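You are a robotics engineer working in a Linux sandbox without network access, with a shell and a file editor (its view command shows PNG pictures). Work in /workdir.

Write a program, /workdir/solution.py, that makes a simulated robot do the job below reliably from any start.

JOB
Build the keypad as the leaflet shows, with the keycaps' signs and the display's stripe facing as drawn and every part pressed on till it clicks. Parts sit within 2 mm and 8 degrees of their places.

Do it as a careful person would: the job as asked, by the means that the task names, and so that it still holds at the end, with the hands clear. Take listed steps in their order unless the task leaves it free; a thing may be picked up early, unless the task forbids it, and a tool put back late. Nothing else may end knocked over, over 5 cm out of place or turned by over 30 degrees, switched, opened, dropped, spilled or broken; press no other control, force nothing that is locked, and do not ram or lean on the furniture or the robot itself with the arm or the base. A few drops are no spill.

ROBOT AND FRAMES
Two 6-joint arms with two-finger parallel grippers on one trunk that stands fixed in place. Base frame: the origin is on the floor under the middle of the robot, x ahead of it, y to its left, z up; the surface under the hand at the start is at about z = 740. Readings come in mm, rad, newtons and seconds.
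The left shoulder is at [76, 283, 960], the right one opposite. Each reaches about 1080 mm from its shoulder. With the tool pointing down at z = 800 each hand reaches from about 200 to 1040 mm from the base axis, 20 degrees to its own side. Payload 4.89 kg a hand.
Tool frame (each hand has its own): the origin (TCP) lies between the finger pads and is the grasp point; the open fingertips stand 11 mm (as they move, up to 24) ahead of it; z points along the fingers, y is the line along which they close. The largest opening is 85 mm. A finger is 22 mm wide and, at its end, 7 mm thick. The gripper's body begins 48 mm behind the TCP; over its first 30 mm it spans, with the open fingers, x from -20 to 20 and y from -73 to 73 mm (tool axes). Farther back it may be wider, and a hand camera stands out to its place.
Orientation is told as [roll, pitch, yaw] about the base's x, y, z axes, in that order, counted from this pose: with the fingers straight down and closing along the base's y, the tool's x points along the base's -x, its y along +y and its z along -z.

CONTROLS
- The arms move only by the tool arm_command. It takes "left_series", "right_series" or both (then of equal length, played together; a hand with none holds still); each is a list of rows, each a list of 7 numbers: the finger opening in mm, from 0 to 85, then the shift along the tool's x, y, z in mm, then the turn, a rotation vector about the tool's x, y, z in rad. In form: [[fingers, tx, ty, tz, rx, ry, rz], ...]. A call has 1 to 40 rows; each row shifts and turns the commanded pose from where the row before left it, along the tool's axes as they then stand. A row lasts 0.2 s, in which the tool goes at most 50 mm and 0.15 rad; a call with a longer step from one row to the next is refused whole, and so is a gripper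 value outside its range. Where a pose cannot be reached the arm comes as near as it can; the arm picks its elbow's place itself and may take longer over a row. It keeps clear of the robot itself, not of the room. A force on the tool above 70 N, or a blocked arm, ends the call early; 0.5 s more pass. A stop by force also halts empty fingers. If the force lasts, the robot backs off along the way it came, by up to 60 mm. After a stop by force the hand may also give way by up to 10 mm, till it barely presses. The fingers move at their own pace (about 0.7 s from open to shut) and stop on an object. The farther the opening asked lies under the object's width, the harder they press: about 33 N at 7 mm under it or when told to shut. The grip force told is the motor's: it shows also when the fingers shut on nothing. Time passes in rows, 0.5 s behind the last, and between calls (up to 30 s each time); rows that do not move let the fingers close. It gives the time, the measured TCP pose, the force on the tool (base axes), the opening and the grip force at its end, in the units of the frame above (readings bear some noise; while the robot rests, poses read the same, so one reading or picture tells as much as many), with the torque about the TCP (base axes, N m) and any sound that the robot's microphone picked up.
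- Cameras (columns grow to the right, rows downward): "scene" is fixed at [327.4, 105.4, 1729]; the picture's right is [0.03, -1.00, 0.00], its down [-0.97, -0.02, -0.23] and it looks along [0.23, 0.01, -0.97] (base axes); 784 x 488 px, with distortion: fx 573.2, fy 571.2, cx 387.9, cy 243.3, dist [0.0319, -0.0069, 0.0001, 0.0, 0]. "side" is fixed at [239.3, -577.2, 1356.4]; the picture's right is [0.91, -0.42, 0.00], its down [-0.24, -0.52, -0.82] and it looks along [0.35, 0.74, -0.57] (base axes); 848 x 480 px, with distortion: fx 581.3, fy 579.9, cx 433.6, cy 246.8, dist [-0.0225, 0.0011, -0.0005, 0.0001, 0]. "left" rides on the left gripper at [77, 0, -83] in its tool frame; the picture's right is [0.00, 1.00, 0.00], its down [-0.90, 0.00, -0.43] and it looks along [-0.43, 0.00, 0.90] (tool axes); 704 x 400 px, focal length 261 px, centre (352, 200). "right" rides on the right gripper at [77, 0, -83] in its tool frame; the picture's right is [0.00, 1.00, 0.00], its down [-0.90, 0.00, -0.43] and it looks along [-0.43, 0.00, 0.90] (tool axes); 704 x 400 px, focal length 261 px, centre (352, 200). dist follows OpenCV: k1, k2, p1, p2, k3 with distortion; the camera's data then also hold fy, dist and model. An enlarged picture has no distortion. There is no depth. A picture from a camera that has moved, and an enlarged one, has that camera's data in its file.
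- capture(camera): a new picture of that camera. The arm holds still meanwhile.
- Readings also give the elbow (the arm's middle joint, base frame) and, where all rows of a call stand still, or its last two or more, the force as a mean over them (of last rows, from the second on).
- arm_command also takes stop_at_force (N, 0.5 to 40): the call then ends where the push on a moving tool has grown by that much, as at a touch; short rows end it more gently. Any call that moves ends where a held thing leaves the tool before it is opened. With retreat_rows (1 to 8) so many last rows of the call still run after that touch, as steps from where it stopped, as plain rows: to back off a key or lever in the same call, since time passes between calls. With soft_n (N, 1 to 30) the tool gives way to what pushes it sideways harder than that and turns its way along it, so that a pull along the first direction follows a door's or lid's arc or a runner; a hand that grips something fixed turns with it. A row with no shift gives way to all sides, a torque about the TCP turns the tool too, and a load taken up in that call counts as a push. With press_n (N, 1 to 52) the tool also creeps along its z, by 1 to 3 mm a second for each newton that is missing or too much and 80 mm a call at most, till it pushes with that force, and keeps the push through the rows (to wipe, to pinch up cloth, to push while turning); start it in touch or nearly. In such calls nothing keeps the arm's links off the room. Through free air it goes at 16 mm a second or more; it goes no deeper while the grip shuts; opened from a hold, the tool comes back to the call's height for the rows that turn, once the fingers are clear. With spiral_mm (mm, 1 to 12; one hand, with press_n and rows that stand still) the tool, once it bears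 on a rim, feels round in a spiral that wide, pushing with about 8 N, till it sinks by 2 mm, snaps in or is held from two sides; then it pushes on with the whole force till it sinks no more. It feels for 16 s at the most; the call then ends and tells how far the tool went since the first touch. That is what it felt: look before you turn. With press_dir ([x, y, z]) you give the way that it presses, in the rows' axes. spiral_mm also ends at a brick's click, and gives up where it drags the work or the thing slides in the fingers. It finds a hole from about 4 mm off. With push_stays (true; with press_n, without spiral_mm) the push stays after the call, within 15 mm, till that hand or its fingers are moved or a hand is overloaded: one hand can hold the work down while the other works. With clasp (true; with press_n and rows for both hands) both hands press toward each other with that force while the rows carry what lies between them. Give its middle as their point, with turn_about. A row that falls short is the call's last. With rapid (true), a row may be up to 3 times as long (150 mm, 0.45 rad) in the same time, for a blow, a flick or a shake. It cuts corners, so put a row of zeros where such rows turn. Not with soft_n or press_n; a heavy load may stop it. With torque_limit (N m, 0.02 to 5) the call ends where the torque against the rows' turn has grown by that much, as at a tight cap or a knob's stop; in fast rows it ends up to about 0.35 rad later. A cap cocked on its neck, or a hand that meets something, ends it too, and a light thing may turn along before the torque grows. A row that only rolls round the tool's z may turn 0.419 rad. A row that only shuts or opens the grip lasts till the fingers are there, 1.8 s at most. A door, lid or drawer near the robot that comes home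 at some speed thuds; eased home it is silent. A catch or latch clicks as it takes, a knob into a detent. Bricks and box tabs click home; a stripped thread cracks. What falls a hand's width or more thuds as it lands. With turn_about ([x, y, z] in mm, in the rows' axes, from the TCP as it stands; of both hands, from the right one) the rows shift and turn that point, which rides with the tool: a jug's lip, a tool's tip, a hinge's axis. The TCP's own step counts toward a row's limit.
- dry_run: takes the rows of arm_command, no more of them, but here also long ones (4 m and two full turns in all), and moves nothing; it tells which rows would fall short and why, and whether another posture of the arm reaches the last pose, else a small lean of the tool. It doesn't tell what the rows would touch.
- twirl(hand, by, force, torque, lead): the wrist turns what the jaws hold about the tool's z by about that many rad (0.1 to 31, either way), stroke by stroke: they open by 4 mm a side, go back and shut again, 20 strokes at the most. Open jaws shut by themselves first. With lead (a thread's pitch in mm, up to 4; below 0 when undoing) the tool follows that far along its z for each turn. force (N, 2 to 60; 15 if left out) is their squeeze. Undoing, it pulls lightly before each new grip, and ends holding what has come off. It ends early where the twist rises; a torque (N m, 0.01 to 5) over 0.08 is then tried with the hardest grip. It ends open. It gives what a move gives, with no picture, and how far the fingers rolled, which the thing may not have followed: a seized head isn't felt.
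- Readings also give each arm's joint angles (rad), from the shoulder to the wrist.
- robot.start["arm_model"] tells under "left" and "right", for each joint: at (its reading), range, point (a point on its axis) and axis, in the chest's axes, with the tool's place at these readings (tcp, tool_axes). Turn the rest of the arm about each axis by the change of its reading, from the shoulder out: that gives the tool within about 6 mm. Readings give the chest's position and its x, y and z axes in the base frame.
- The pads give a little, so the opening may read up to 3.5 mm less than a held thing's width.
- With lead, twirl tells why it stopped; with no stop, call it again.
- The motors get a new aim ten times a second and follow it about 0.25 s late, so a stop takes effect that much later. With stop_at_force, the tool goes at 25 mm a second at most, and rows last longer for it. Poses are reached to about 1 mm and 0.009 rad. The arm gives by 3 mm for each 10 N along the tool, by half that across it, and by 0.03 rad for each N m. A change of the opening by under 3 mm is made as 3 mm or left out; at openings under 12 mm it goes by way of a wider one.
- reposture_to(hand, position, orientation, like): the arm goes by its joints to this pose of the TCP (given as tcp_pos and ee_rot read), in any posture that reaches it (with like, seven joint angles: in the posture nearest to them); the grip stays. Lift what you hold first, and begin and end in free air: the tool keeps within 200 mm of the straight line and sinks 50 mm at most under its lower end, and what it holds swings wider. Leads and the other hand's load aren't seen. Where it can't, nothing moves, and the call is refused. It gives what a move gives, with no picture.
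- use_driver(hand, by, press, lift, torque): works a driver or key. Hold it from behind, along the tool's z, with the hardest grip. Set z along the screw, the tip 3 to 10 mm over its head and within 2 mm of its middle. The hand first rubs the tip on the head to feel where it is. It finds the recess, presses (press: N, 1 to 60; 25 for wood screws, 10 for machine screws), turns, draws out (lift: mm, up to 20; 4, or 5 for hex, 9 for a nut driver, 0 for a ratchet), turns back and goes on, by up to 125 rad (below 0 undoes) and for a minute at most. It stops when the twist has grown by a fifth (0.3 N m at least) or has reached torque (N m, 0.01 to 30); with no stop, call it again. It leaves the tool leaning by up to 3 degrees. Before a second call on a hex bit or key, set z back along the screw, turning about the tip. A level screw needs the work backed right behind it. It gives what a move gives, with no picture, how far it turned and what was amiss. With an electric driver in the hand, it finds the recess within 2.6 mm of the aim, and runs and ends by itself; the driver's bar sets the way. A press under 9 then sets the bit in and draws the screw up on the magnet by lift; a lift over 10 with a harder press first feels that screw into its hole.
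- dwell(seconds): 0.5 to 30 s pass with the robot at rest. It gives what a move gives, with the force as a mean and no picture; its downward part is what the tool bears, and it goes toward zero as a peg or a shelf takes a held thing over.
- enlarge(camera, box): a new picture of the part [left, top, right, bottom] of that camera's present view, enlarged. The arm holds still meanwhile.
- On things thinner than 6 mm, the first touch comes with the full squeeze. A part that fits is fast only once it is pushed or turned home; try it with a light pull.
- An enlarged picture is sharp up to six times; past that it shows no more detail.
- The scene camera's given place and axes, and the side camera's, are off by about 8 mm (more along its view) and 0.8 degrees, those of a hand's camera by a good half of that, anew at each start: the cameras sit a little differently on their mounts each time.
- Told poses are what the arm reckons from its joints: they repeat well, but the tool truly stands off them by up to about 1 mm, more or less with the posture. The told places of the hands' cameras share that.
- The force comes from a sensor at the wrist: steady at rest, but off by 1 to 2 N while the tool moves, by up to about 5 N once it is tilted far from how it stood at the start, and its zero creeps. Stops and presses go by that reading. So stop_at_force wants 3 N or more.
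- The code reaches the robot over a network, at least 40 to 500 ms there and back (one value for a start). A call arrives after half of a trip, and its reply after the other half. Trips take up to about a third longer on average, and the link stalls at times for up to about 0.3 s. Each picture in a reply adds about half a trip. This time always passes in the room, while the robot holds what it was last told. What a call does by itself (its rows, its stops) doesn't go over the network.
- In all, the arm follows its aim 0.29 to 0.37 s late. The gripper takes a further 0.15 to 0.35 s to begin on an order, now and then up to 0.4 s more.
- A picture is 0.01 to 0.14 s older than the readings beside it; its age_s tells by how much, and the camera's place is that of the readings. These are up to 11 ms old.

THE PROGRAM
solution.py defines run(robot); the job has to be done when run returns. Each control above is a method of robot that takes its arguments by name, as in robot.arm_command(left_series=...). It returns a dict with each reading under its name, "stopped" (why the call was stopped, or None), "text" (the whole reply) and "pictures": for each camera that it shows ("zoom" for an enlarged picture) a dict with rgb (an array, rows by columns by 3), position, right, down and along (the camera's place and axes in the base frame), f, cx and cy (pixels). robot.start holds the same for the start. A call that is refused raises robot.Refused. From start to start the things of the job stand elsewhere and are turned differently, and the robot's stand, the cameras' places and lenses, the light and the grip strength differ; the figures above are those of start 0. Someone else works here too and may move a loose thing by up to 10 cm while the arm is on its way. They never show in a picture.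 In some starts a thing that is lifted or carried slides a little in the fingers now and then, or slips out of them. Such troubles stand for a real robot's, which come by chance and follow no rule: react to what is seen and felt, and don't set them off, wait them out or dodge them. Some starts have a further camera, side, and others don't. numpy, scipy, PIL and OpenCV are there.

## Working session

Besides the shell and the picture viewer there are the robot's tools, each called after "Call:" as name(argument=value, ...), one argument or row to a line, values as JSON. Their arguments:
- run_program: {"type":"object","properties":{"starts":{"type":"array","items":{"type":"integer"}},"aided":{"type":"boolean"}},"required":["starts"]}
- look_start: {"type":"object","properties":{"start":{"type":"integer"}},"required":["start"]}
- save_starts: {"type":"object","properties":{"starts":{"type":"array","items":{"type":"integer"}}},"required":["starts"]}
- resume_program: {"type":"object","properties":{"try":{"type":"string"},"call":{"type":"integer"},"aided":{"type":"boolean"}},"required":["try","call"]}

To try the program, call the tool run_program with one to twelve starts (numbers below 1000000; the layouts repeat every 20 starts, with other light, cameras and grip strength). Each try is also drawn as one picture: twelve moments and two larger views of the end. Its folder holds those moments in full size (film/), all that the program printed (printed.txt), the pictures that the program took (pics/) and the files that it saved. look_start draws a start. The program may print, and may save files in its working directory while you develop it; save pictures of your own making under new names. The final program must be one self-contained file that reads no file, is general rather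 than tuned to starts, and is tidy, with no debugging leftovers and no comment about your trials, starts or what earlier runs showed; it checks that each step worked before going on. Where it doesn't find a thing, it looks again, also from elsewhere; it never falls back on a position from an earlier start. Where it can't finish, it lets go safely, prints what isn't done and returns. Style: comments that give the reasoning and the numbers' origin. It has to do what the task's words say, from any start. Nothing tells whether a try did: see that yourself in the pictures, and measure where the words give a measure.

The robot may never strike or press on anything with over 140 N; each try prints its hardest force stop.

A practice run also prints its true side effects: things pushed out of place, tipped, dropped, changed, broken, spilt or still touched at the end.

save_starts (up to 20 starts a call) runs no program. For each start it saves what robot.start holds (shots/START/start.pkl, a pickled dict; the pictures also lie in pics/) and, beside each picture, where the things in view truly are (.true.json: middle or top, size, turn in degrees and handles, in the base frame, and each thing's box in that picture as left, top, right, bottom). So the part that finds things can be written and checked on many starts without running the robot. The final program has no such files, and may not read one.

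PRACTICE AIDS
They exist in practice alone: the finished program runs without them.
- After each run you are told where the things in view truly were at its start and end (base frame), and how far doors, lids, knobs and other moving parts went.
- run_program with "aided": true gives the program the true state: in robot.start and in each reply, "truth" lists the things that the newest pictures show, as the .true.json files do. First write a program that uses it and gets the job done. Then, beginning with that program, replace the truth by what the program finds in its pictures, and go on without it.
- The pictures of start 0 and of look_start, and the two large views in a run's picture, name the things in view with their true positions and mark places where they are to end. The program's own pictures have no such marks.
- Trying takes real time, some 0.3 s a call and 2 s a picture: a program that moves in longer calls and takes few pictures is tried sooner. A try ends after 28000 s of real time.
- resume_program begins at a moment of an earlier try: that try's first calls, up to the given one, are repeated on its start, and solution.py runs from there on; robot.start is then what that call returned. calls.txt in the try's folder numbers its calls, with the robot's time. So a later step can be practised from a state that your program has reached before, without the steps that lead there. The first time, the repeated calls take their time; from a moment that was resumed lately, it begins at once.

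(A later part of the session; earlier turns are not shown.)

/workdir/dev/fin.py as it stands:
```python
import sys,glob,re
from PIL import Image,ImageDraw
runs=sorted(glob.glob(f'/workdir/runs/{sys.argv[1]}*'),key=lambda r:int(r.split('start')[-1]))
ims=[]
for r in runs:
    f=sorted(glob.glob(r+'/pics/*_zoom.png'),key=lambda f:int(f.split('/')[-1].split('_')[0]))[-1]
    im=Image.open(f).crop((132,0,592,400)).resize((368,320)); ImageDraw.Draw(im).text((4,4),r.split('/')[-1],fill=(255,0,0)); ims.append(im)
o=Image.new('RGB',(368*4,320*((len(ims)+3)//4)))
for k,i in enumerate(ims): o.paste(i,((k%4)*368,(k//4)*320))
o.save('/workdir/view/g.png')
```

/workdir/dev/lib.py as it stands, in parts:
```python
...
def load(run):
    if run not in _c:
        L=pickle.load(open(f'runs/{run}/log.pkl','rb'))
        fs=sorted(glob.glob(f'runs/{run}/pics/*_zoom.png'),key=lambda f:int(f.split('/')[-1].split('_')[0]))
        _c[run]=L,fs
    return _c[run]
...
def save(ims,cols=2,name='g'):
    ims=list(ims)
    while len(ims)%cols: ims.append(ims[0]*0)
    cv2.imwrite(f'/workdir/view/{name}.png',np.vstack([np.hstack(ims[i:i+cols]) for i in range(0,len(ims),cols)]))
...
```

View /workdir/view/g402.png

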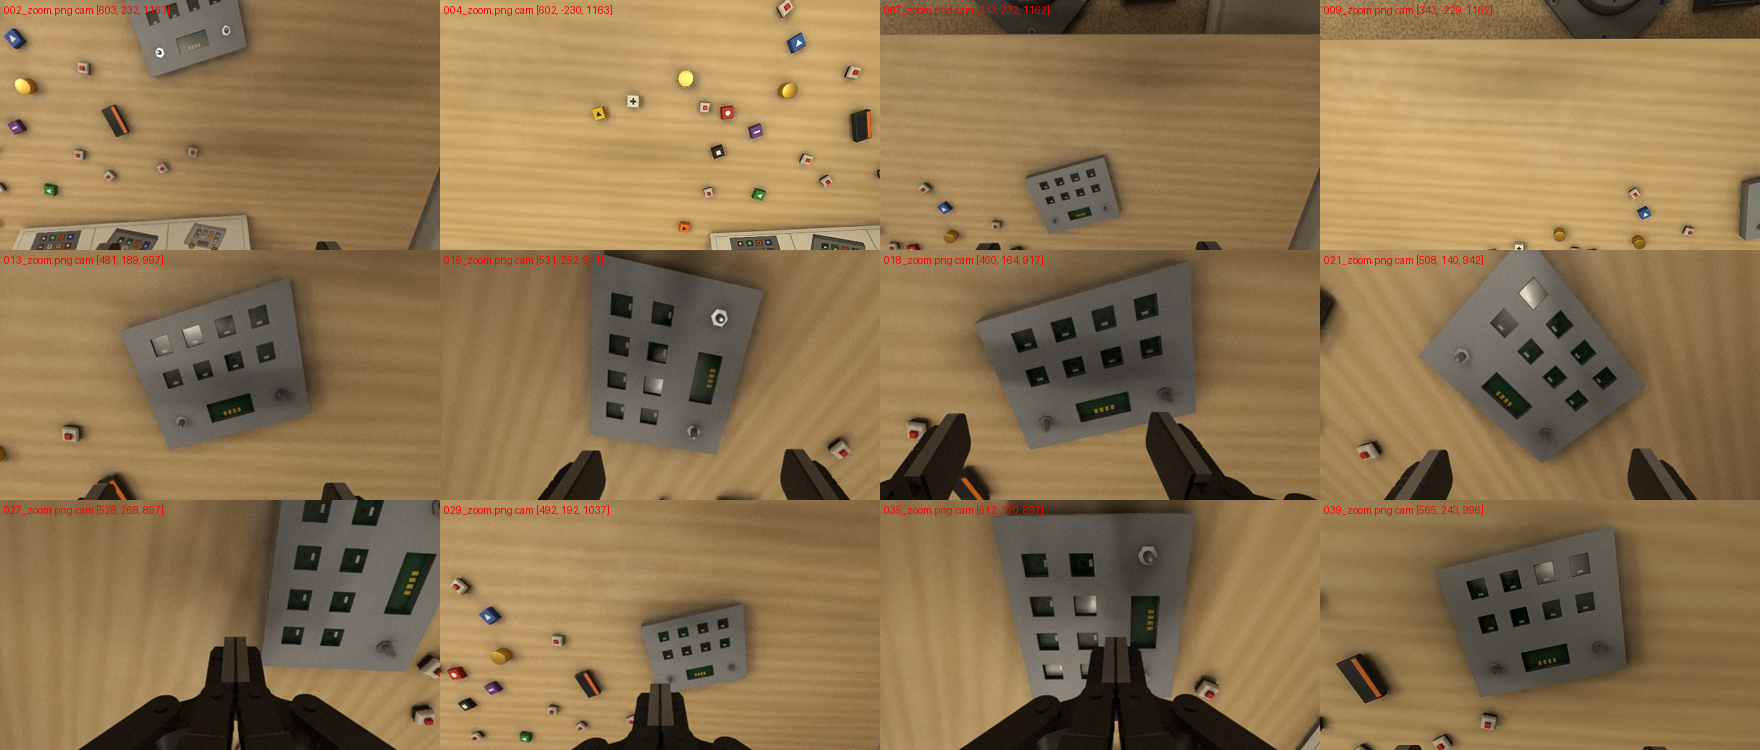

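Call:
run_program(
  starts=[410,411,412,413,414,415,416,417,418,419],
)

```text
start 410: the program ran to its end; ended at 674 s after 497 calls; force stops 0; side effects: none; picture: runs/047_start410/film.png
truly, at the start (base frame, mm): keypad case middle [544.0, -89.0, 756.0], turned -92.0 degrees; key switch middle [703.0, -48.0, 748.0], turned -111.0 degrees; key switch middle [441.0, 231.0, 748.0], turned -20.0 degrees; key switch middle [555.0, 67.0, 748.0], turned 164.0 degrees; key switch middle [514.0, -201.0, 748.0], turned -27.0 degrees; key switch middle [454.0, -47.0, 748.0], turned 112.0 degrees; key switch middle [694.0, 124.0, 748.0], turned 48.0 degrees; key switch middle [493.0, 120.0, 748.0], turned 176.0 degrees; key switch middle [446.0, -189.0, 748.0], turned 87.0 degrees; red keycap middle [537.0, -373.0, 745.0], turned 13.0 degrees; yellow keycap middle [451.0, -94.0, 745.0], turned 138.0 degrees; white keycap middle [484.0, -338.0, 745.0], turned -13.0 degrees; purple keycap middle [642.0, -168.0, 745.0], turned 39.0 degrees; blue keycap middle [637.0, -22.0, 745.0], turned 92.0 degrees; orange keycap middle [436.0, -404.0, 745.0], turned 46.0 degrees; green keycap middle [505.0, 21.0, 745.0], turned 19.0 degrees
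truly, at the end (base frame, mm): keypad case middle [544.0, -90.0, 756.0], turned -93.0 degrees; key switch middle [534.0, -130.0, 763.0], turned -3.0 degrees; key switch middle [506.0, -128.0, 763.0], turned -93.0 degrees; key switch middle [509.0, -47.0, 763.0], turned 88.0 degrees; key switch middle [536.0, -76.0, 763.0], turned 88.0 degrees; key switch middle [537.0, -49.0, 763.0], turned 177.0 degrees; key switch middle [508.0, -74.0, 763.0], turned -2.0 degrees; key switch middle [507.0, -101.0, 763.0], turned 88.0 degrees; key switch middle [535.0, -103.0, 763.0], turned 178.0 degrees; red keycap middle [537.0, -49.0, 771.0], turned 87.0 degrees; yellow keycap middle [536.0, -76.0, 771.0], turned -93.0 degrees; white keycap middle [535.0, -103.0, 771.0], turned 88.0 degrees; purple keycap middle [534.0, -130.0, 771.0], turned 87.0 degrees; blue keycap middle [509.0, -47.0, 771.0], turned -93.0 degrees; orange keycap middle [508.0, -74.0, 771.0], turned -92.0 degrees; green keycap middle [507.0, -101.0, 771.0], turned -93.0 degrees
A part has slipped out of the right hand; it will be looked for.
The keypad is built.

start 411: the program ran to its end; ended at 691 s after 488 calls; force stops 0; side effects: none; picture: runs/047_start411/film.png
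truly, at the start (base frame, mm): keypad case middle [550.0, -7.0, 756.0], turned -89.0 degrees; key switch middle [423.0, 183.0, 748.0], turned -60.0 degrees; key switch middle [650.0, 222.0, 748.0], turned 102.0 degrees; key switch middle [516.0, 294.0, 748.0], turned -83.0 degrees; key switch middle [664.0, -155.0, 748.0], turned -91.0 degrees; key switch middle [713.0, 223.0, 748.0], turned 78.0 degrees; key switch middle [688.0, 14.0, 748.0], turned 104.0 degrees; key switch middle [601.0, 131.0, 748.0], turned 26.0 degrees; key switch middle [545.0, 118.0, 748.0], turned 39.0 degrees; red keycap middle [708.0, -59.0, 745.0], turned -42.0 degrees; yellow keycap middle [403.0, -58.0, 745.0], turned -40.0 degrees; white keycap middle [560.0, -123.0, 745.0], turned 166.0 degrees; purple keycap middle [424.0, -18.0, 745.0], turned -52.0 degrees; blue keycap middle [521.0, -389.0, 745.0], turned 158.0 degrees; orange keycap middle [676.0, -105.0, 745.0], turned 7.0 degrees; green keycap middle [502.0, -201.0, 745.0], turned 26.0 degrees
truly, at the end (base frame, mm): keypad case middle [550.0, -7.0, 756.0], turned -89.0 degrees; key switch middle [513.0, 33.0, 763.0], turned -89.0 degrees; key switch middle [513.0, 6.0, 763.0], turned 1.0 degrees; key switch middle [514.0, -48.0, 763.0], turned -178.0 degrees; key switch middle [541.0, 6.0, 763.0], turned 1.0 degrees; key switch middle [514.0, -21.0, 763.0], turned 1.0 degrees; key switch middle [541.0, 33.0, 763.0], turned -179.0 degrees; key switch middle [542.0, -48.0, 763.0], turned -89.0 degrees; key switch middle [542.0, -21.0, 763.0], turned 0.0 degrees; red keycap middle [541.0, 33.0, 771.0], turned -89.0 degrees; yellow keycap middle [541.0, 6.0, 771.0], turned -90.0 degrees; white keycap middle [542.0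, -21.0, 771.0], turned -89.0 degrees; purple keycap middle [542.0, -48.0, 771.0], turned 91.0 degrees; blue keycap middle [513.0, 33.0, 771.0], turned -89.0 degrees; orange keycap middle [513.0, 6.0, 771.0], turned -89.0 degrees; green keycap middle [514.0, -21.0, 771.0], turned -89.0 degrees
The keypad is built.

start 412: the program ran to its end; ended at 677 s after 496 calls; force stops 0; side effects: none; picture: runs/047_start412/film.png
truly, at the start (base frame, mm): keypad case middle [656.0, -10.0, 756.0], turned -80.0 degrees; key switch middle [689.0, -128.0, 748.0], turned -42.0 degrees; key switch middle [675.0, 241.0, 748.0], turned 49.0 degrees; key switch middle [487.0, -1.0, 748.0], turned 161.0 degrees; key switch middle [776.0, 302.0, 748.0], turned 18.0 degrees; key switch middle [544.0, -15.0, 748.0], turned 132.0 degrees; key switch middle [630.0, 242.0, 748.0], turned -36.0 degrees; key switch middle [527.0, 262.0, 748.0], turned 159.0 degrees; key switch middle [484.0, 86.0, 748.0], turned -168.0 degrees; red keycap middle [771.0, -128.0, 745.0], turned -176.0 degrees; yellow keycap middle [500.0, -73.0, 745.0], turned 121.0 degrees; white keycap middle [772.0, 135.0, 745.0], turned 158.0 degrees; purple keycap middle [604.0, -151.0, 745.0], turned 99.0 degrees; blue keycap middle [842.0, -284.0, 745.0], turned -10.0 degrees; orange keycap middle [686.0, -402.0, 745.0], turned -151.0 degrees; green keycap middle [703.0, -321.0, 745.0], turned -158.0 degrees
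truly, at the end (base frame, mm): keypad case middle [655.0, -10.0, 756.0], turned -80.0 degrees; key switch middle [645.0, 2.0, 763.0], turned 10.0 degrees; key switch middle [613.0, 24.0, 763.0], turned 11.0 degrees; key switch middle [650.0, -25.0, 763.0], turned -170.0 degrees; key switch middle [627.0, -56.0, 763.0], turned -80.0 degrees; key switch middle [640.0, 29.0, 763.0], turned -170.0 degrees; key switch middle [617.0, -3.0, 763.0], turned -80.0 degrees; key switch middle [622.0, -29.0, 763.0], turned 100.0 degrees; key switch middle [654.0, -51.0, 763.0], turned 100.0 degrees; red keycap middle [640.0, 29.0, 771.0], turned -80.0 degrees; yellow keycap middle [645.0, 2.0, 771.0], turned -80.0 degrees; white keycap middle [650.0, -25.0, 771.0], turned 100.0 degrees; purple keycap middle [654.0, -51.0, 771.0], turned 100.0 degrees; blue keycap middle [613.0, 24.0, 771.0], turned -80.0 degrees; orange keycap middle [617.0, -3.0, 771.0], turned -80.0 degrees; green keycap middle [622.0, -29.0, 771.0], turned -80.0 degrees
The keypad is built.

start 413: the program ran to its end; ended at 737 s after 505 calls; force stops 0; side effects: none; picture: runs/047_start413/film.png
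truly, at the start (base frame, mm): keypad case middle [595.0, 90.0, 756.0], turned -85.0 degrees; key switch middle [356.0, 73.0, 748.0], turned 75.0 degrees; key switch middle [413.0, 100.0, 748.0], turned 2.0 degrees; key switch middle [533.0, 347.0, 748.0], turned -178.0 degrees; key switch middle [688.0, -78.0, 748.0], turned 141.0 degrees; key switch middle [575.0, 416.0, 748.0], turned -130.0 degrees; key switch middle [450.0, 165.0, 748.0], turned 19.0 degrees; key switch middle [643.0, -66.0, 748.0], turned 159.0 degrees; key switch middle [655.0, 244.0, 748.0], turned 70.0 degrees; red keycap middle [540.0, -51.0, 745.0], turned -90.0 degrees; yellow keycap middle [684.0, -121.0, 745.0], turned 165.0 degrees; white keycap middle [499.0, 196.0, 745.0], turned -116.0 degrees; purple keycap middle [635.0, -256.0, 745.0], turned 76.0 degrees; blue keycap middle [505.0, 63.0, 745.0], turned 155.0 degrees; orange keycap middle [445.0, -94.0, 745.0], turned 42.0 degrees; green keycap middle [551.0, -215.0, 745.0], turned -27.0 degrees
truly, at the end (base frame, mm): keypad case middle [595.0, 90.0, 756.0], turned -85.0 degrees; key switch middle [558.0, 100.0, 763.0], turned 6.0 degrees; key switch middle [556.0, 127.0, 763.0], turned -85.0 degrees; key switch middle [560.0, 73.0, 763.0], turned 95.0 degrees; key switch middle [586.0, 103.0, 763.0], turned -175.0 degrees; key switch middle [563.0, 46.0, 763.0], turned 95.0 degrees; key switch middle [588.0, 76.0, 763.0], turned -84.0 degrees; key switch middle [583.0, 130.0, 763.0], turned -85.0 degrees; key switch middle [591.0, 49.0, 763.0], turned 5.0 degrees; red keycap middle [583.0, 130.0, 771.0], turned -175.0 degrees; yellow keycap middle [586.0, 103.0, 771.0], turned -85.0 degrees; white keycap middle [588.0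, 76.0, 771.0], turned -175.0 degrees; purple keycap middle [591.0, 49.0, 771.0], turned 95.0 degrees; blue keycap middle [556.0, 127.0, 771.0], turned -85.0 degrees; orange keycap middle [558.0, 100.0, 771.0], turned -84.0 degrees; green keycap middle [560.0, 73.0, 771.0], turned -85.0 degrees
The keypad is built.

start 414: the program ran to its end; ended at 760 s after 536 calls; force stops 0; side effects: none; picture: runs/047_start414/film.png
truly, at the start (base frame, mm): keypad case middle [582.0, 58.0, 756.0], turned 115.0 degrees; key switch middle [730.0, 5.0, 748.0], turned 40.0 degrees; key switch middle [523.0, 249.0, 748.0], turned -15.0 degrees; key switch middle [657.0, 226.0, 748.0], turned 97.0 degrees; key switch middle [472.0, 65.0, 748.0], turned 105.0 degrees; key switch middle [748.0, 53.0, 748.0], turned -81.0 degrees; key switch middle [581.0, -85.0, 748.0], turned 145.0 degrees; key switch middle [516.0, 185.0, 748.0], turned 158.0 degrees; key switch middle [580.0, 296.0, 748.0], turned -144.0 degrees; red keycap middle [557.0, -123.0, 745.0], turned 166.0 degrees; yellow keycap middle [718.0, -190.0, 745.0], turned 113.0 degrees; white keycap middle [731.0, 142.0, 745.0], turned 16.0 degrees; purple keycap middle [586.0, -268.0, 745.0], turned -56.0 degrees; blue keycap middle [539.0, -179.0, 745.0], turned 157.0 degrees; orange keycap middle [626.0, 181.0, 745.0], turned -83.0 degrees; green keycap middle [470.0, 152.0, 745.0], turned -179.0 degrees
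truly, at the end (base frame, mm): keypad case middle [581.0, 58.0, 756.0], turned 115.0 degrees; key switch middle [594.0, 49.0, 763.0], turned 115.0 degrees; key switch middle [609.0, 85.0, 763.0], turned -65.0 degrees; key switch middle [620.0, 61.0, 763.0], turned 25.0 degrees; key switch middle [572.0, 98.0, 763.0], turned 25.0 degrees; key switch middle [583.0, 74.0, 763.0], turned 25.0 degrees; key switch middle [606.0, 24.0, 763.0], turned -155.0 degrees; key switch middle [631.0, 36.0, 763.0], turned 115.0 degrees; key switch middle [597.0, 110.0, 763.0], turned 115.0 degrees; red keycap middle [606.0, 24.0, 771.0], turned -65.0 degrees; yellow keycap middle [594.0, 49.0, 771.0], turned 115.0 degrees; white keycap middle [583.0, 74.0, 771.0], turned -65.0 degrees; purple keycap middle [572.0, 98.0, 771.0], turned 114.0 degrees; blue keycap middle [631.0, 36.0, 771.0], turned 115.0 degrees; orange keycap middle [620.0, 61.0, 771.0], turned 115.0 degrees; green keycap middle [609.0, 85.0, 771.0], turned 115.0 degrees
A part has slipped out of the left hand; it will be looked for.
The keypad is built.

start 415: the program ran to its end; ended at 859 s after 604 calls; force stops 0; side effects: none; picture: runs/047_start415/film.png
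truly, at the start (base frame, mm): keypad case middle [670.0, -27.0, 756.0], turned 74.0 degrees; key switch middle [652.0, 204.0, 748.0], turned 79.0 degrees; key switch middle [558.0, 370.0, 748.0], turned -163.0 degrees; key switch middle [532.0, 68.0, 748.0], turned -122.0 degrees; key switch middle [704.0, 255.0, 748.0], turned 91.0 degrees; key switch middle [641.0, 168.0, 748.0], turned 81.0 degrees; key switch middle [578.0, 122.0, 748.0], turned -158.0 degrees; key switch middle [773.0, 292.0, 748.0], turned 59.0 degrees; key switch middle [491.0, 270.0, 748.0], turned -79.0 degrees; red keycap middle [458.0, 37.0, 745.0], turned -42.0 degrees; yellow keycap middle [662.0, -325.0, 745.0], turned -156.0 degrees; white keycap middle [501.0, -92.0, 745.0], turned -32.0 degrees; purple keycap middle [424.0, -59.0, 745.0], turned -175.0 degrees; blue keycap middle [460.0, -16.0, 745.0], turned -92.0 degrees; orange keycap middle [550.0, -226.0, 745.0], turned 61.0 degrees; green keycap middle [485.0, 134.0, 745.0], turned -178.0 degrees
truly, at the end (base frame, mm): keypad case middle [670.0, -27.0, 756.0], turned 74.0 degrees; key switch middle [689.0, 9.0, 763.0], turned -15.0 degrees; key switch middle [716.0, 2.0, 763.0], turned -16.0 degrees; key switch middle [666.0, -68.0, 763.0], turned 164.0 degrees; key switch middle [693.0, -76.0, 763.0], turned -106.0 degrees; key switch middle [681.0, -16.0, 763.0], turned 74.0 degrees; key switch middle [674.0, -42.0, 763.0], turned -16.0 degrees; key switch middle [701.0, -50.0, 763.0], turned -16.0 degrees; key switch middle [708.0, -24.0, 763.0], turned 164.0 degrees; red keycap middle [666.0, -68.0, 771.0], turned -106.0 degrees; yellow keycap middle [674.0, -42.0, 771.0], turned 74.0 degrees; white keycap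 middle [681.0, -16.0, 771.0], turned -16.0 degrees; purple keycap middle [689.0, 9.0, 771.0], turned -106.0 degrees; blue keycap middle [693.0, -76.0, 771.0], turned 74.0 degrees; orange keycap middle [701.0, -50.0, 771.0], turned 73.0 degrees; green keycap middle [708.0, -24.0, 771.0], turned 74.0 degrees
The switch no longer sits as it was gripped; it will be taken anew.
The switch no longer sits as it was gripped; it will be taken anew.
A part has slipped out of the left hand; it will be looked for.
The keypad is built.

start 416: the program ran to its end; ended at 675 s after 567 calls; force stops 0; side effects: none; picture: runs/047_start416/film.png
truly, at the start (base frame, mm): keypad case middle [441.0, 100.0, 756.0], turned 105.0 degrees; key switch middle [548.0, 84.0, 748.0], turned -24.0 degrees; key switch middle [659.0, 165.0, 748.0], turned -20.0 degrees; key switch middle [352.0, -40.0, 748.0], turned 95.0 degrees; key switch middle [431.0, -96.0, 748.0], turned 131.0 degrees; key switch middle [549.0, 31.0, 748.0], turned -167.0 degrees; key switch middle [520.0, 278.0, 748.0], turned -71.0 degrees; key switch middle [419.0, 231.0, 748.0], turned 17.0 degrees; key switch middle [620.0, 146.0, 748.0], turned -5.0 degrees; red keycap middle [484.0, -135.0, 745.0], turned 84.0 degrees; yellow keycap middle [575.0, -115.0, 745.0], turned 146.0 degrees; white keycap middle [681.0, 20.0, 745.0], turned 130.0 degrees; purple keycap middle [603.0, 21.0, 745.0], turned -57.0 degrees; blue keycap middle [475.0, -349.0, 745.0], turned 93.0 degrees; orange keycap middle [694.0, -128.0, 745.0], turned 115.0 degrees; green keycap middle [588.0, -352.0, 745.0], turned 67.0 degrees
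truly, at the end (base frame, mm): keypad case middle [359.0, 120.0, 756.0], turned 109.0 degrees; key switch middle [406.0, 93.0, 763.0], turned -71.0 degrees; key switch middle [380.0, 170.0, 763.0], turned -72.0 degrees; key switch middle [379.0, 84.0, 763.0], turned -161.0 degrees; key switch middle [362.0, 136.0, 763.0], turned -161.0 degrees; key switch middle [371.0, 110.0, 763.0], turned -72.0 degrees; key switch middle [397.0, 119.0, 763.0], turned -161.0 degrees; key switch middle [353.0, 161.0, 763.0], turned -71.0 degrees; key switch middle [388.0, 145.0, 763.0], turned -71.0 degrees; red keycap middle [379.0, 84.0, 771.0], turned -161.0 degrees; yellow keycap middle [371.0, 110.0, 771.0], turned 108.0 degrees; white keycap middle [362.0, 136.0, 771.0], turned -162.0 degrees; purple keycap middle [353.0, 161.0, 771.0], turned 109.0 degrees; blue keycap middle [406.0, 93.0, 771.0], turned 109.0 degrees; orange keycap middle [397.0, 119.0, 771.0], turned 109.0 degrees; green keycap middle [388.0, 145.0, 771.0], turned 109.0 degrees
A part has slipped out of the right hand; it will be looked for.
A part has slipped out of the right hand; it will be looked for.
The keypad is built.

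start 417: the program ran to its end; ended at 690 s after 541 calls; force stops 0; side effects: none; picture: runs/047_start417/film.png
truly, at the start (base frame, mm): keypad case middle [457.0, 156.0, 756.0], turned 78.0 degrees; key switch middle [573.0, 278.0, 748.0], turned -141.0 degrees; key switch middle [656.0, 195.0, 748.0], turned 133.0 degrees; key switch middle [707.0, 50.0, 748.0], turned -101.0 degrees; key switch middle [353.0, 6.0, 748.0], turned 54.0 degrees; key switch middle [593.0, 209.0, 748.0], turned -36.0 degrees; key switch middle [533.0, 285.0, 748.0], turned -39.0 degrees; key switch middle [613.0, -15.0, 748.0], turned 175.0 degrees; key switch middle [693.0, 121.0, 748.0], turned 155.0 degrees; red keycap middle [411.0, -229.0, 745.0], turned 107.0 degrees; yellow keycap middle [564.0, -389.0, 745.0], turned -97.0 degrees; white keycap middle [617.0, -164.0, 745.0], turned -120.0 degrees; purple keycap middle [408.0, -128.0, 745.0], turned 59.0 degrees; blue keycap middle [604.0, -74.0, 745.0], turned -41.0 degrees; orange keycap middle [556.0, -237.0, 745.0], turned -44.0 degrees; green keycap middle [495.0, -294.0, 745.0], turned 85.0 degrees
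truly, at the end (base frame, mm): keypad case middle [456.0, 156.0, 756.0], turned 78.0 degrees; key switch middle [489.0, 135.0, 763.0], turned 78.0 degrees; key switch middle [494.0, 161.0, 763.0], turned 78.0 degrees; key switch middle [467.0, 167.0, 763.0], turned -12.0 degrees; key switch middle [456.0, 114.0, 763.0], turned 78.0 degrees; key switch middle [473.0, 193.0, 763.0], turned -101.0 degrees; key switch middle [483.0, 108.0, 763.0], turned -102.0 degrees; key switch middle [461.0, 141.0, 763.0], turned -102.0 degrees; key switch middle [500.0, 188.0, 763.0], turned 78.0 degrees; red keycap middle [456.0, 114.0, 771.0], turned 168.0 degrees; yellow keycap middle [461.0, 141.0, 771.0], turned 78.0 degrees; white keycap middle [467.0, 167.0, 771.0], turned -12.0 degrees; purple keycap middle [473.0, 193.0, 771.0], turned 78.0 degrees; blue keycap middle [483.0, 108.0, 771.0], turned 78.0 degrees; orange keycap middle [489.0, 135.0, 771.0], turned 78.0 degrees; green keycap middle [494.0, 161.0, 771.0], turned 78.0 degrees
The keypad is built.

start 418: the program ran to its end; ended at 599 s after 489 calls; force stops 0; side effects: none; picture: runs/047_start418/film.png
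truly, at the start (base frame, mm): keypad case middle [612.0, -26.0, 756.0], turned -88.0 degrees; key switch middle [518.0, 167.0, 748.0], turned 17.0 degrees; key switch middle [528.0, 98.0, 748.0], turned -120.0 degrees; key switch middle [623.0, 198.0, 748.0], turned -169.0 degrees; key switch middle [567.0, 174.0, 748.0], turned 19.0 degrees; key switch middle [572.0, 94.0, 748.0], turned -118.0 degrees; key switch middle [448.0, 38.0, 748.0], turned -83.0 degrees; key switch middle [566.0, -191.0, 748.0], turned 125.0 degrees; key switch middle [483.0, -74.0, 748.0], turned -31.0 degrees; red keycap middle [519.0, -135.0, 745.0], turned -60.0 degrees; yellow keycap middle [611.0, -329.0, 745.0], turned -172.0 degrees; white keycap middle [618.0, -284.0, 745.0], turned -160.0 degrees; purple keycap middle [730.0, -66.0, 745.0], turned 80.0 degrees; blue keycap middle [450.0, -32.0, 745.0], turned 136.0 degrees; orange keycap middle [738.0, -378.0, 745.0], turned -74.0 degrees; green keycap middle [482.0, -331.0, 745.0], turned 96.0 degrees
truly, at the end (base frame, mm): keypad case middle [611.0, -25.0, 756.0], turned -89.0 degrees; key switch middle [576.0, -40.0, 763.0], turned -88.0 degrees; key switch middle [574.0, 14.0, 763.0], turned -179.0 degrees; key switch middle [576.0, -67.0, 763.0], turned 91.0 degrees; key switch middle [575.0, -13.0, 763.0], turned -88.0 degrees; key switch middle [604.0, -66.0, 763.0], turned -179.0 degrees; key switch middle [603.0, -12.0, 763.0], turned -179.0 degrees; key switch middle [602.0, 15.0, 763.0], turned 2.0 degrees; red keycap middle [602.0, 15.0, 771.0], turned 1.0 degrees; yellow keycap middle [603.0, -12.0, 771.0], turned -88.0 degrees; white keycap middle [603.0, -39.0, 771.0], turned -88.0 degrees; purple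 keycap middle [604.0, -66.0, 771.0], turned 91.0 degrees; blue keycap middle [574.0, 14.0, 771.0], turned -88.0 degrees; orange keycap middle [575.0, -13.0, 771.0], turned -88.0 degrees; green keycap middle [576.0, -40.0, 771.0], turned -88.0 degrees; black keycap middle [576.0, -67.0, 771.0], turned -179.0 degrees
The keypad is built.

start 419: the program ran to its end; ended at 1048 s after 637 calls; force stops 0; side effects: none; picture: runs/047_start419/film.png
truly, at the start (base frame, mm): keypad case middle [680.0, -17.0, 756.0], turned -87.0 degrees; key switch middle [766.0, 75.0, 748.0], turned 147.0 degrees; key switch middle [513.0, 75.0, 748.0], turned -5.0 degrees; key switch middle [598.0, 249.0, 748.0], turned 39.0 degrees; key switch middle [658.0, 302.0, 748.0], turned -126.0 degrees; key switch middle [523.0, -21.0, 748.0], turned 163.0 degrees; key switch middle [623.0, 118.0, 748.0], turned -132.0 degrees; key switch middle [447.0, 150.0, 748.0], turned 100.0 degrees; key switch middle [723.0, 218.0, 748.0], turned 128.0 degrees; red keycap middle [578.0, 5.0, 745.0], turned 125.0 degrees; yellow keycap middle [778.0, -115.0, 745.0], turned -65.0 degrees; white keycap middle [576.0, 116.0, 745.0], turned 55.0 degrees; purple keycap middle [494.0, 129.0, 745.0], turned -42.0 degrees; blue keycap middle [701.0, -198.0, 745.0], turned 9.0 degrees; orange keycap middle [626.0, -254.0, 745.0], turned -1.0 degrees; green keycap middle [557.0, 73.0, 745.0], turned 81.0 degrees
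truly, at the end (base frame, mm): keypad case middle [680.0, -17.0, 756.0], turned -87.0 degrees; key switch middle [671.0, -4.0, 763.0], turned 94.0 degrees; key switch middle [674.0, -58.0, 763.0], turned -87.0 degrees; key switch middle [643.0, -6.0, 763.0], turned -86.0 degrees; key switch middle [646.0, -60.0, 763.0], turned -177.0 degrees; key switch middle [669.0, 23.0, 763.0], turned -177.0 degrees; key switch middle [673.0, -31.0, 763.0], turned -177.0 degrees; key switch middle [645.0, -33.0, 763.0], turned 3.0 degrees; key switch middle [642.0, 21.0, 763.0], turned -87.0 degrees; red keycap middle [669.0, 23.0, 771.0], turned 93.0 degrees; yellow keycap middle [671.0, -4.0, 771.0], turned -87.0 degrees; white keycap middle [673.0, -31.0, 771.0], turned 3.0 degrees; purple keycap middle [674.0, -58.0, 771.0], turned -87.0 degrees; blue keycap middle [642.0, 21.0, 771.0], turned -87.0 degrees; orange keycap middle [643.0, -6.0, 771.0], turned -87.0 degrees; green keycap middle [645.0, -33.0, 771.0], turned -87.0 degrees
A part has slipped out of the left hand; it will be looked for.
A part has slipped out of the left hand; it will be looked for.
A part has slipped out of the left hand; it will be looked for.
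The keypad is built.
```

```bash
cd /workdir && python3 dev/fin.py 047_ && for d in runs/047_*; do echo $d slips=$(grep -c slipped $d/printed.txt) regrips=$(grep -c "no longer sits" $d/printed.txt); done; cmp solution.py runs/047_start419/solution.py && cmp solution.py final_046.py && echo same; python3 - <<'E'
import glob,json
from PIL import Image,ImageDraw
fs=sorted(glob.glob('runs/047_start416/pics/*_zoom.png'),key=lambda f:int(f.split('/')[-1].split('_')[0]))[:12]
o=Image.new('RGB',(440*4,250*3))
for k,f in enumerate(fs):
    j=json.load(open(f[:-4]+'.json'))
    im=Image.open(f).resize((440,250)); ImageDraw.Draw(im).text((4,4),f.split('/')[-1]+' cam '+str([round(v) for v in j['position']]),fill=(255,0,0))
    o.paste(im,((k%4)*440,(k//4)*250))
o.save('view/g416.png')
E
```

```text
runs/047_start410 slips=1 regrips=0
runs/047_start411 slips=0 regrips=0
runs/047_start412 slips=0 regrips=0
runs/047_start413 slips=0 regrips=0
runs/047_start414 slips=1 regrips=0
runs/047_start415 slips=1 regrips=2
runs/047_start416 slips=2 regrips=0
runs/047_start417 slips=0 regrips=0
runs/047_start418 slips=0 regrips=0
runs/047_start419 slips=3 regrips=0
same
```

View /workdir/view/g.png

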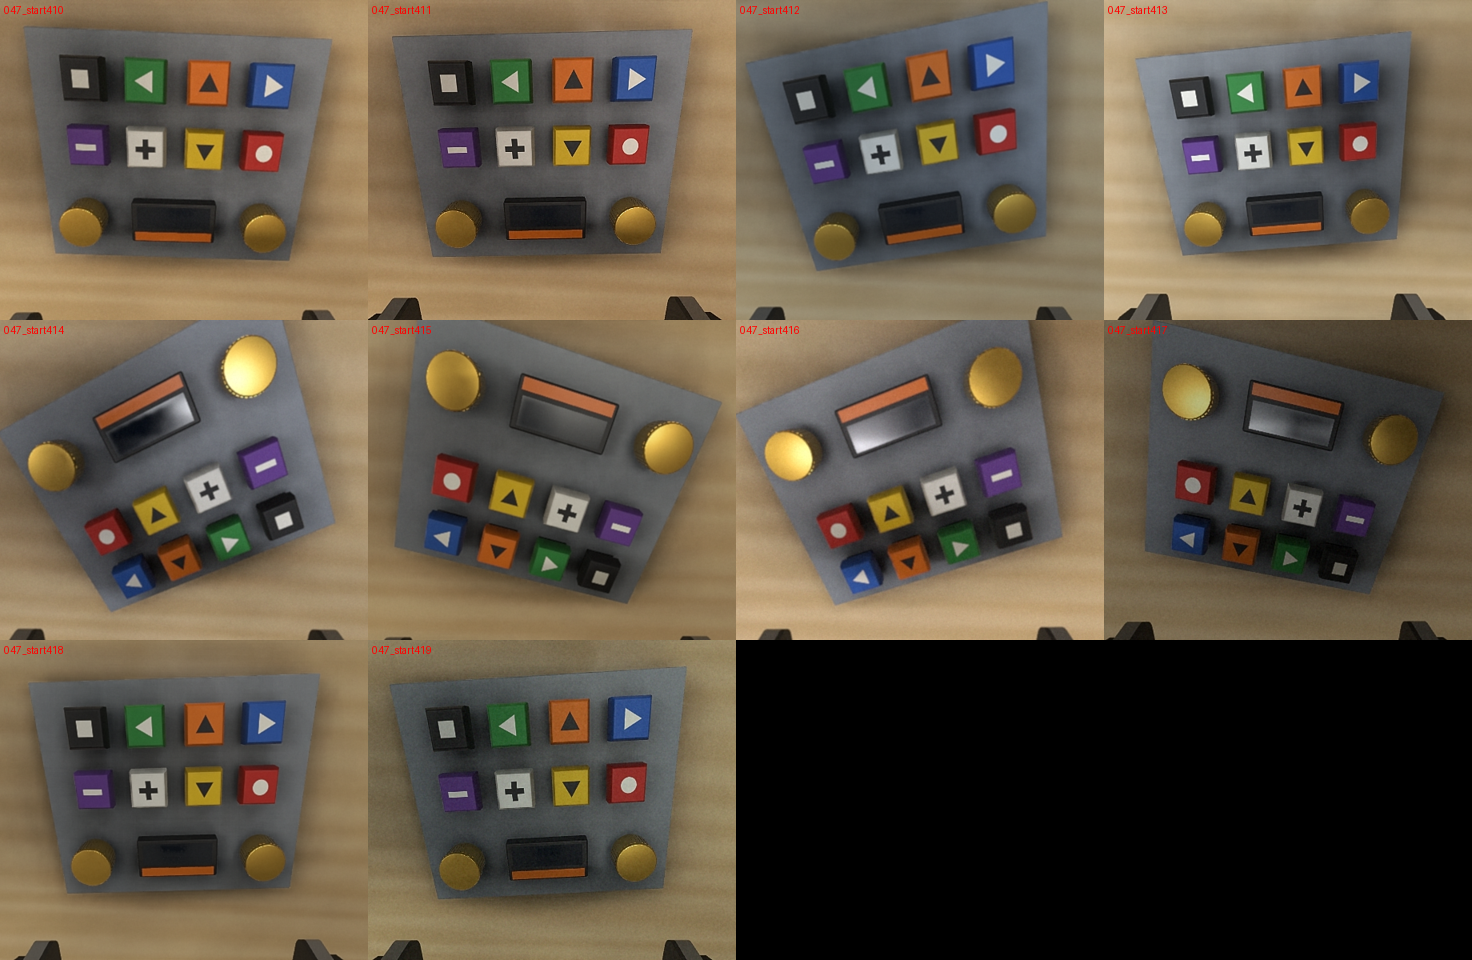

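View /workdir/view/g416.png

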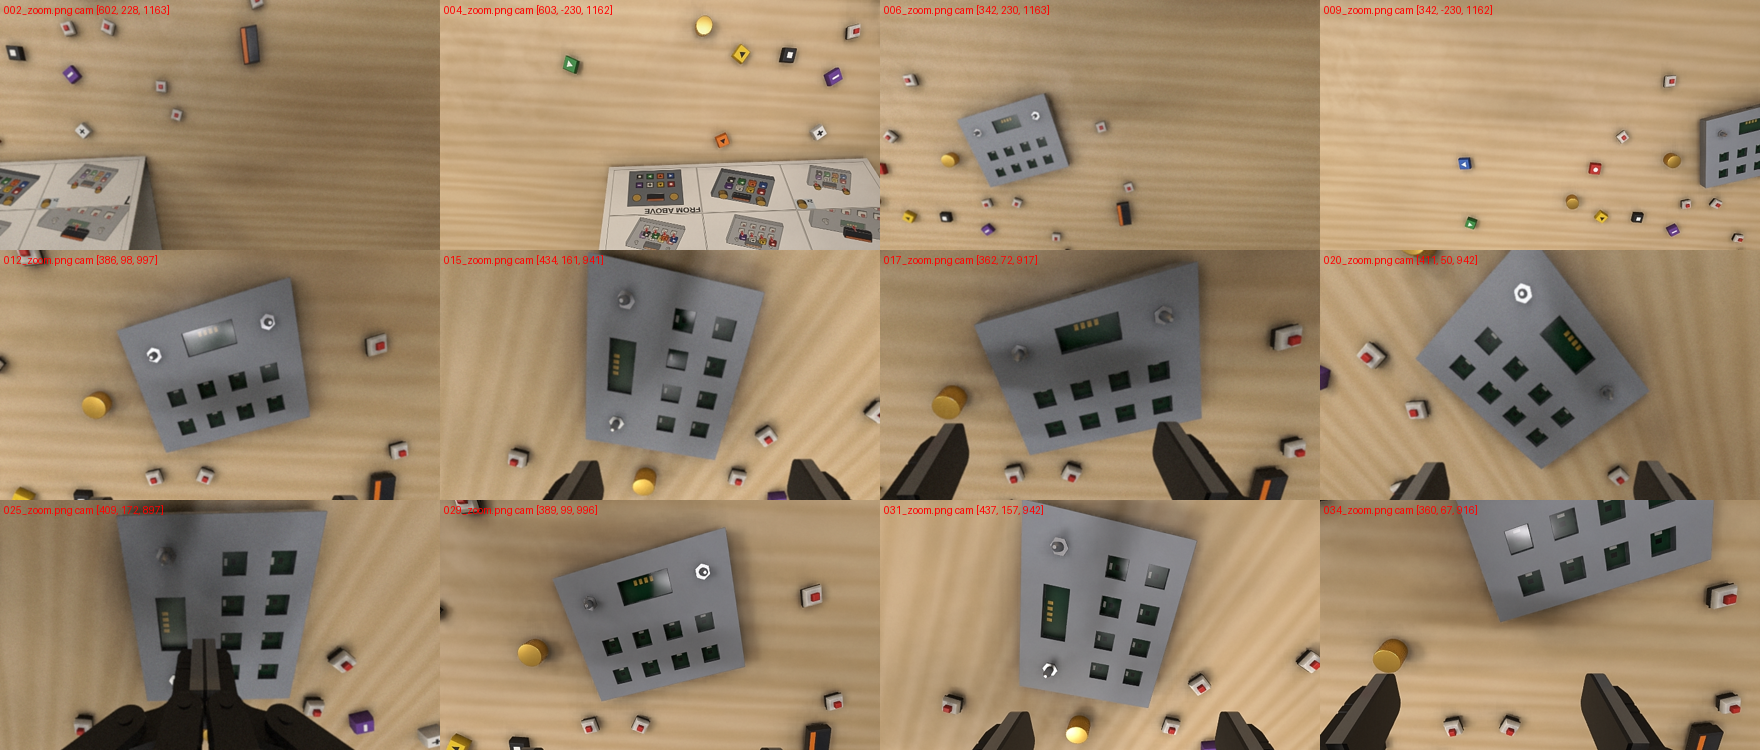

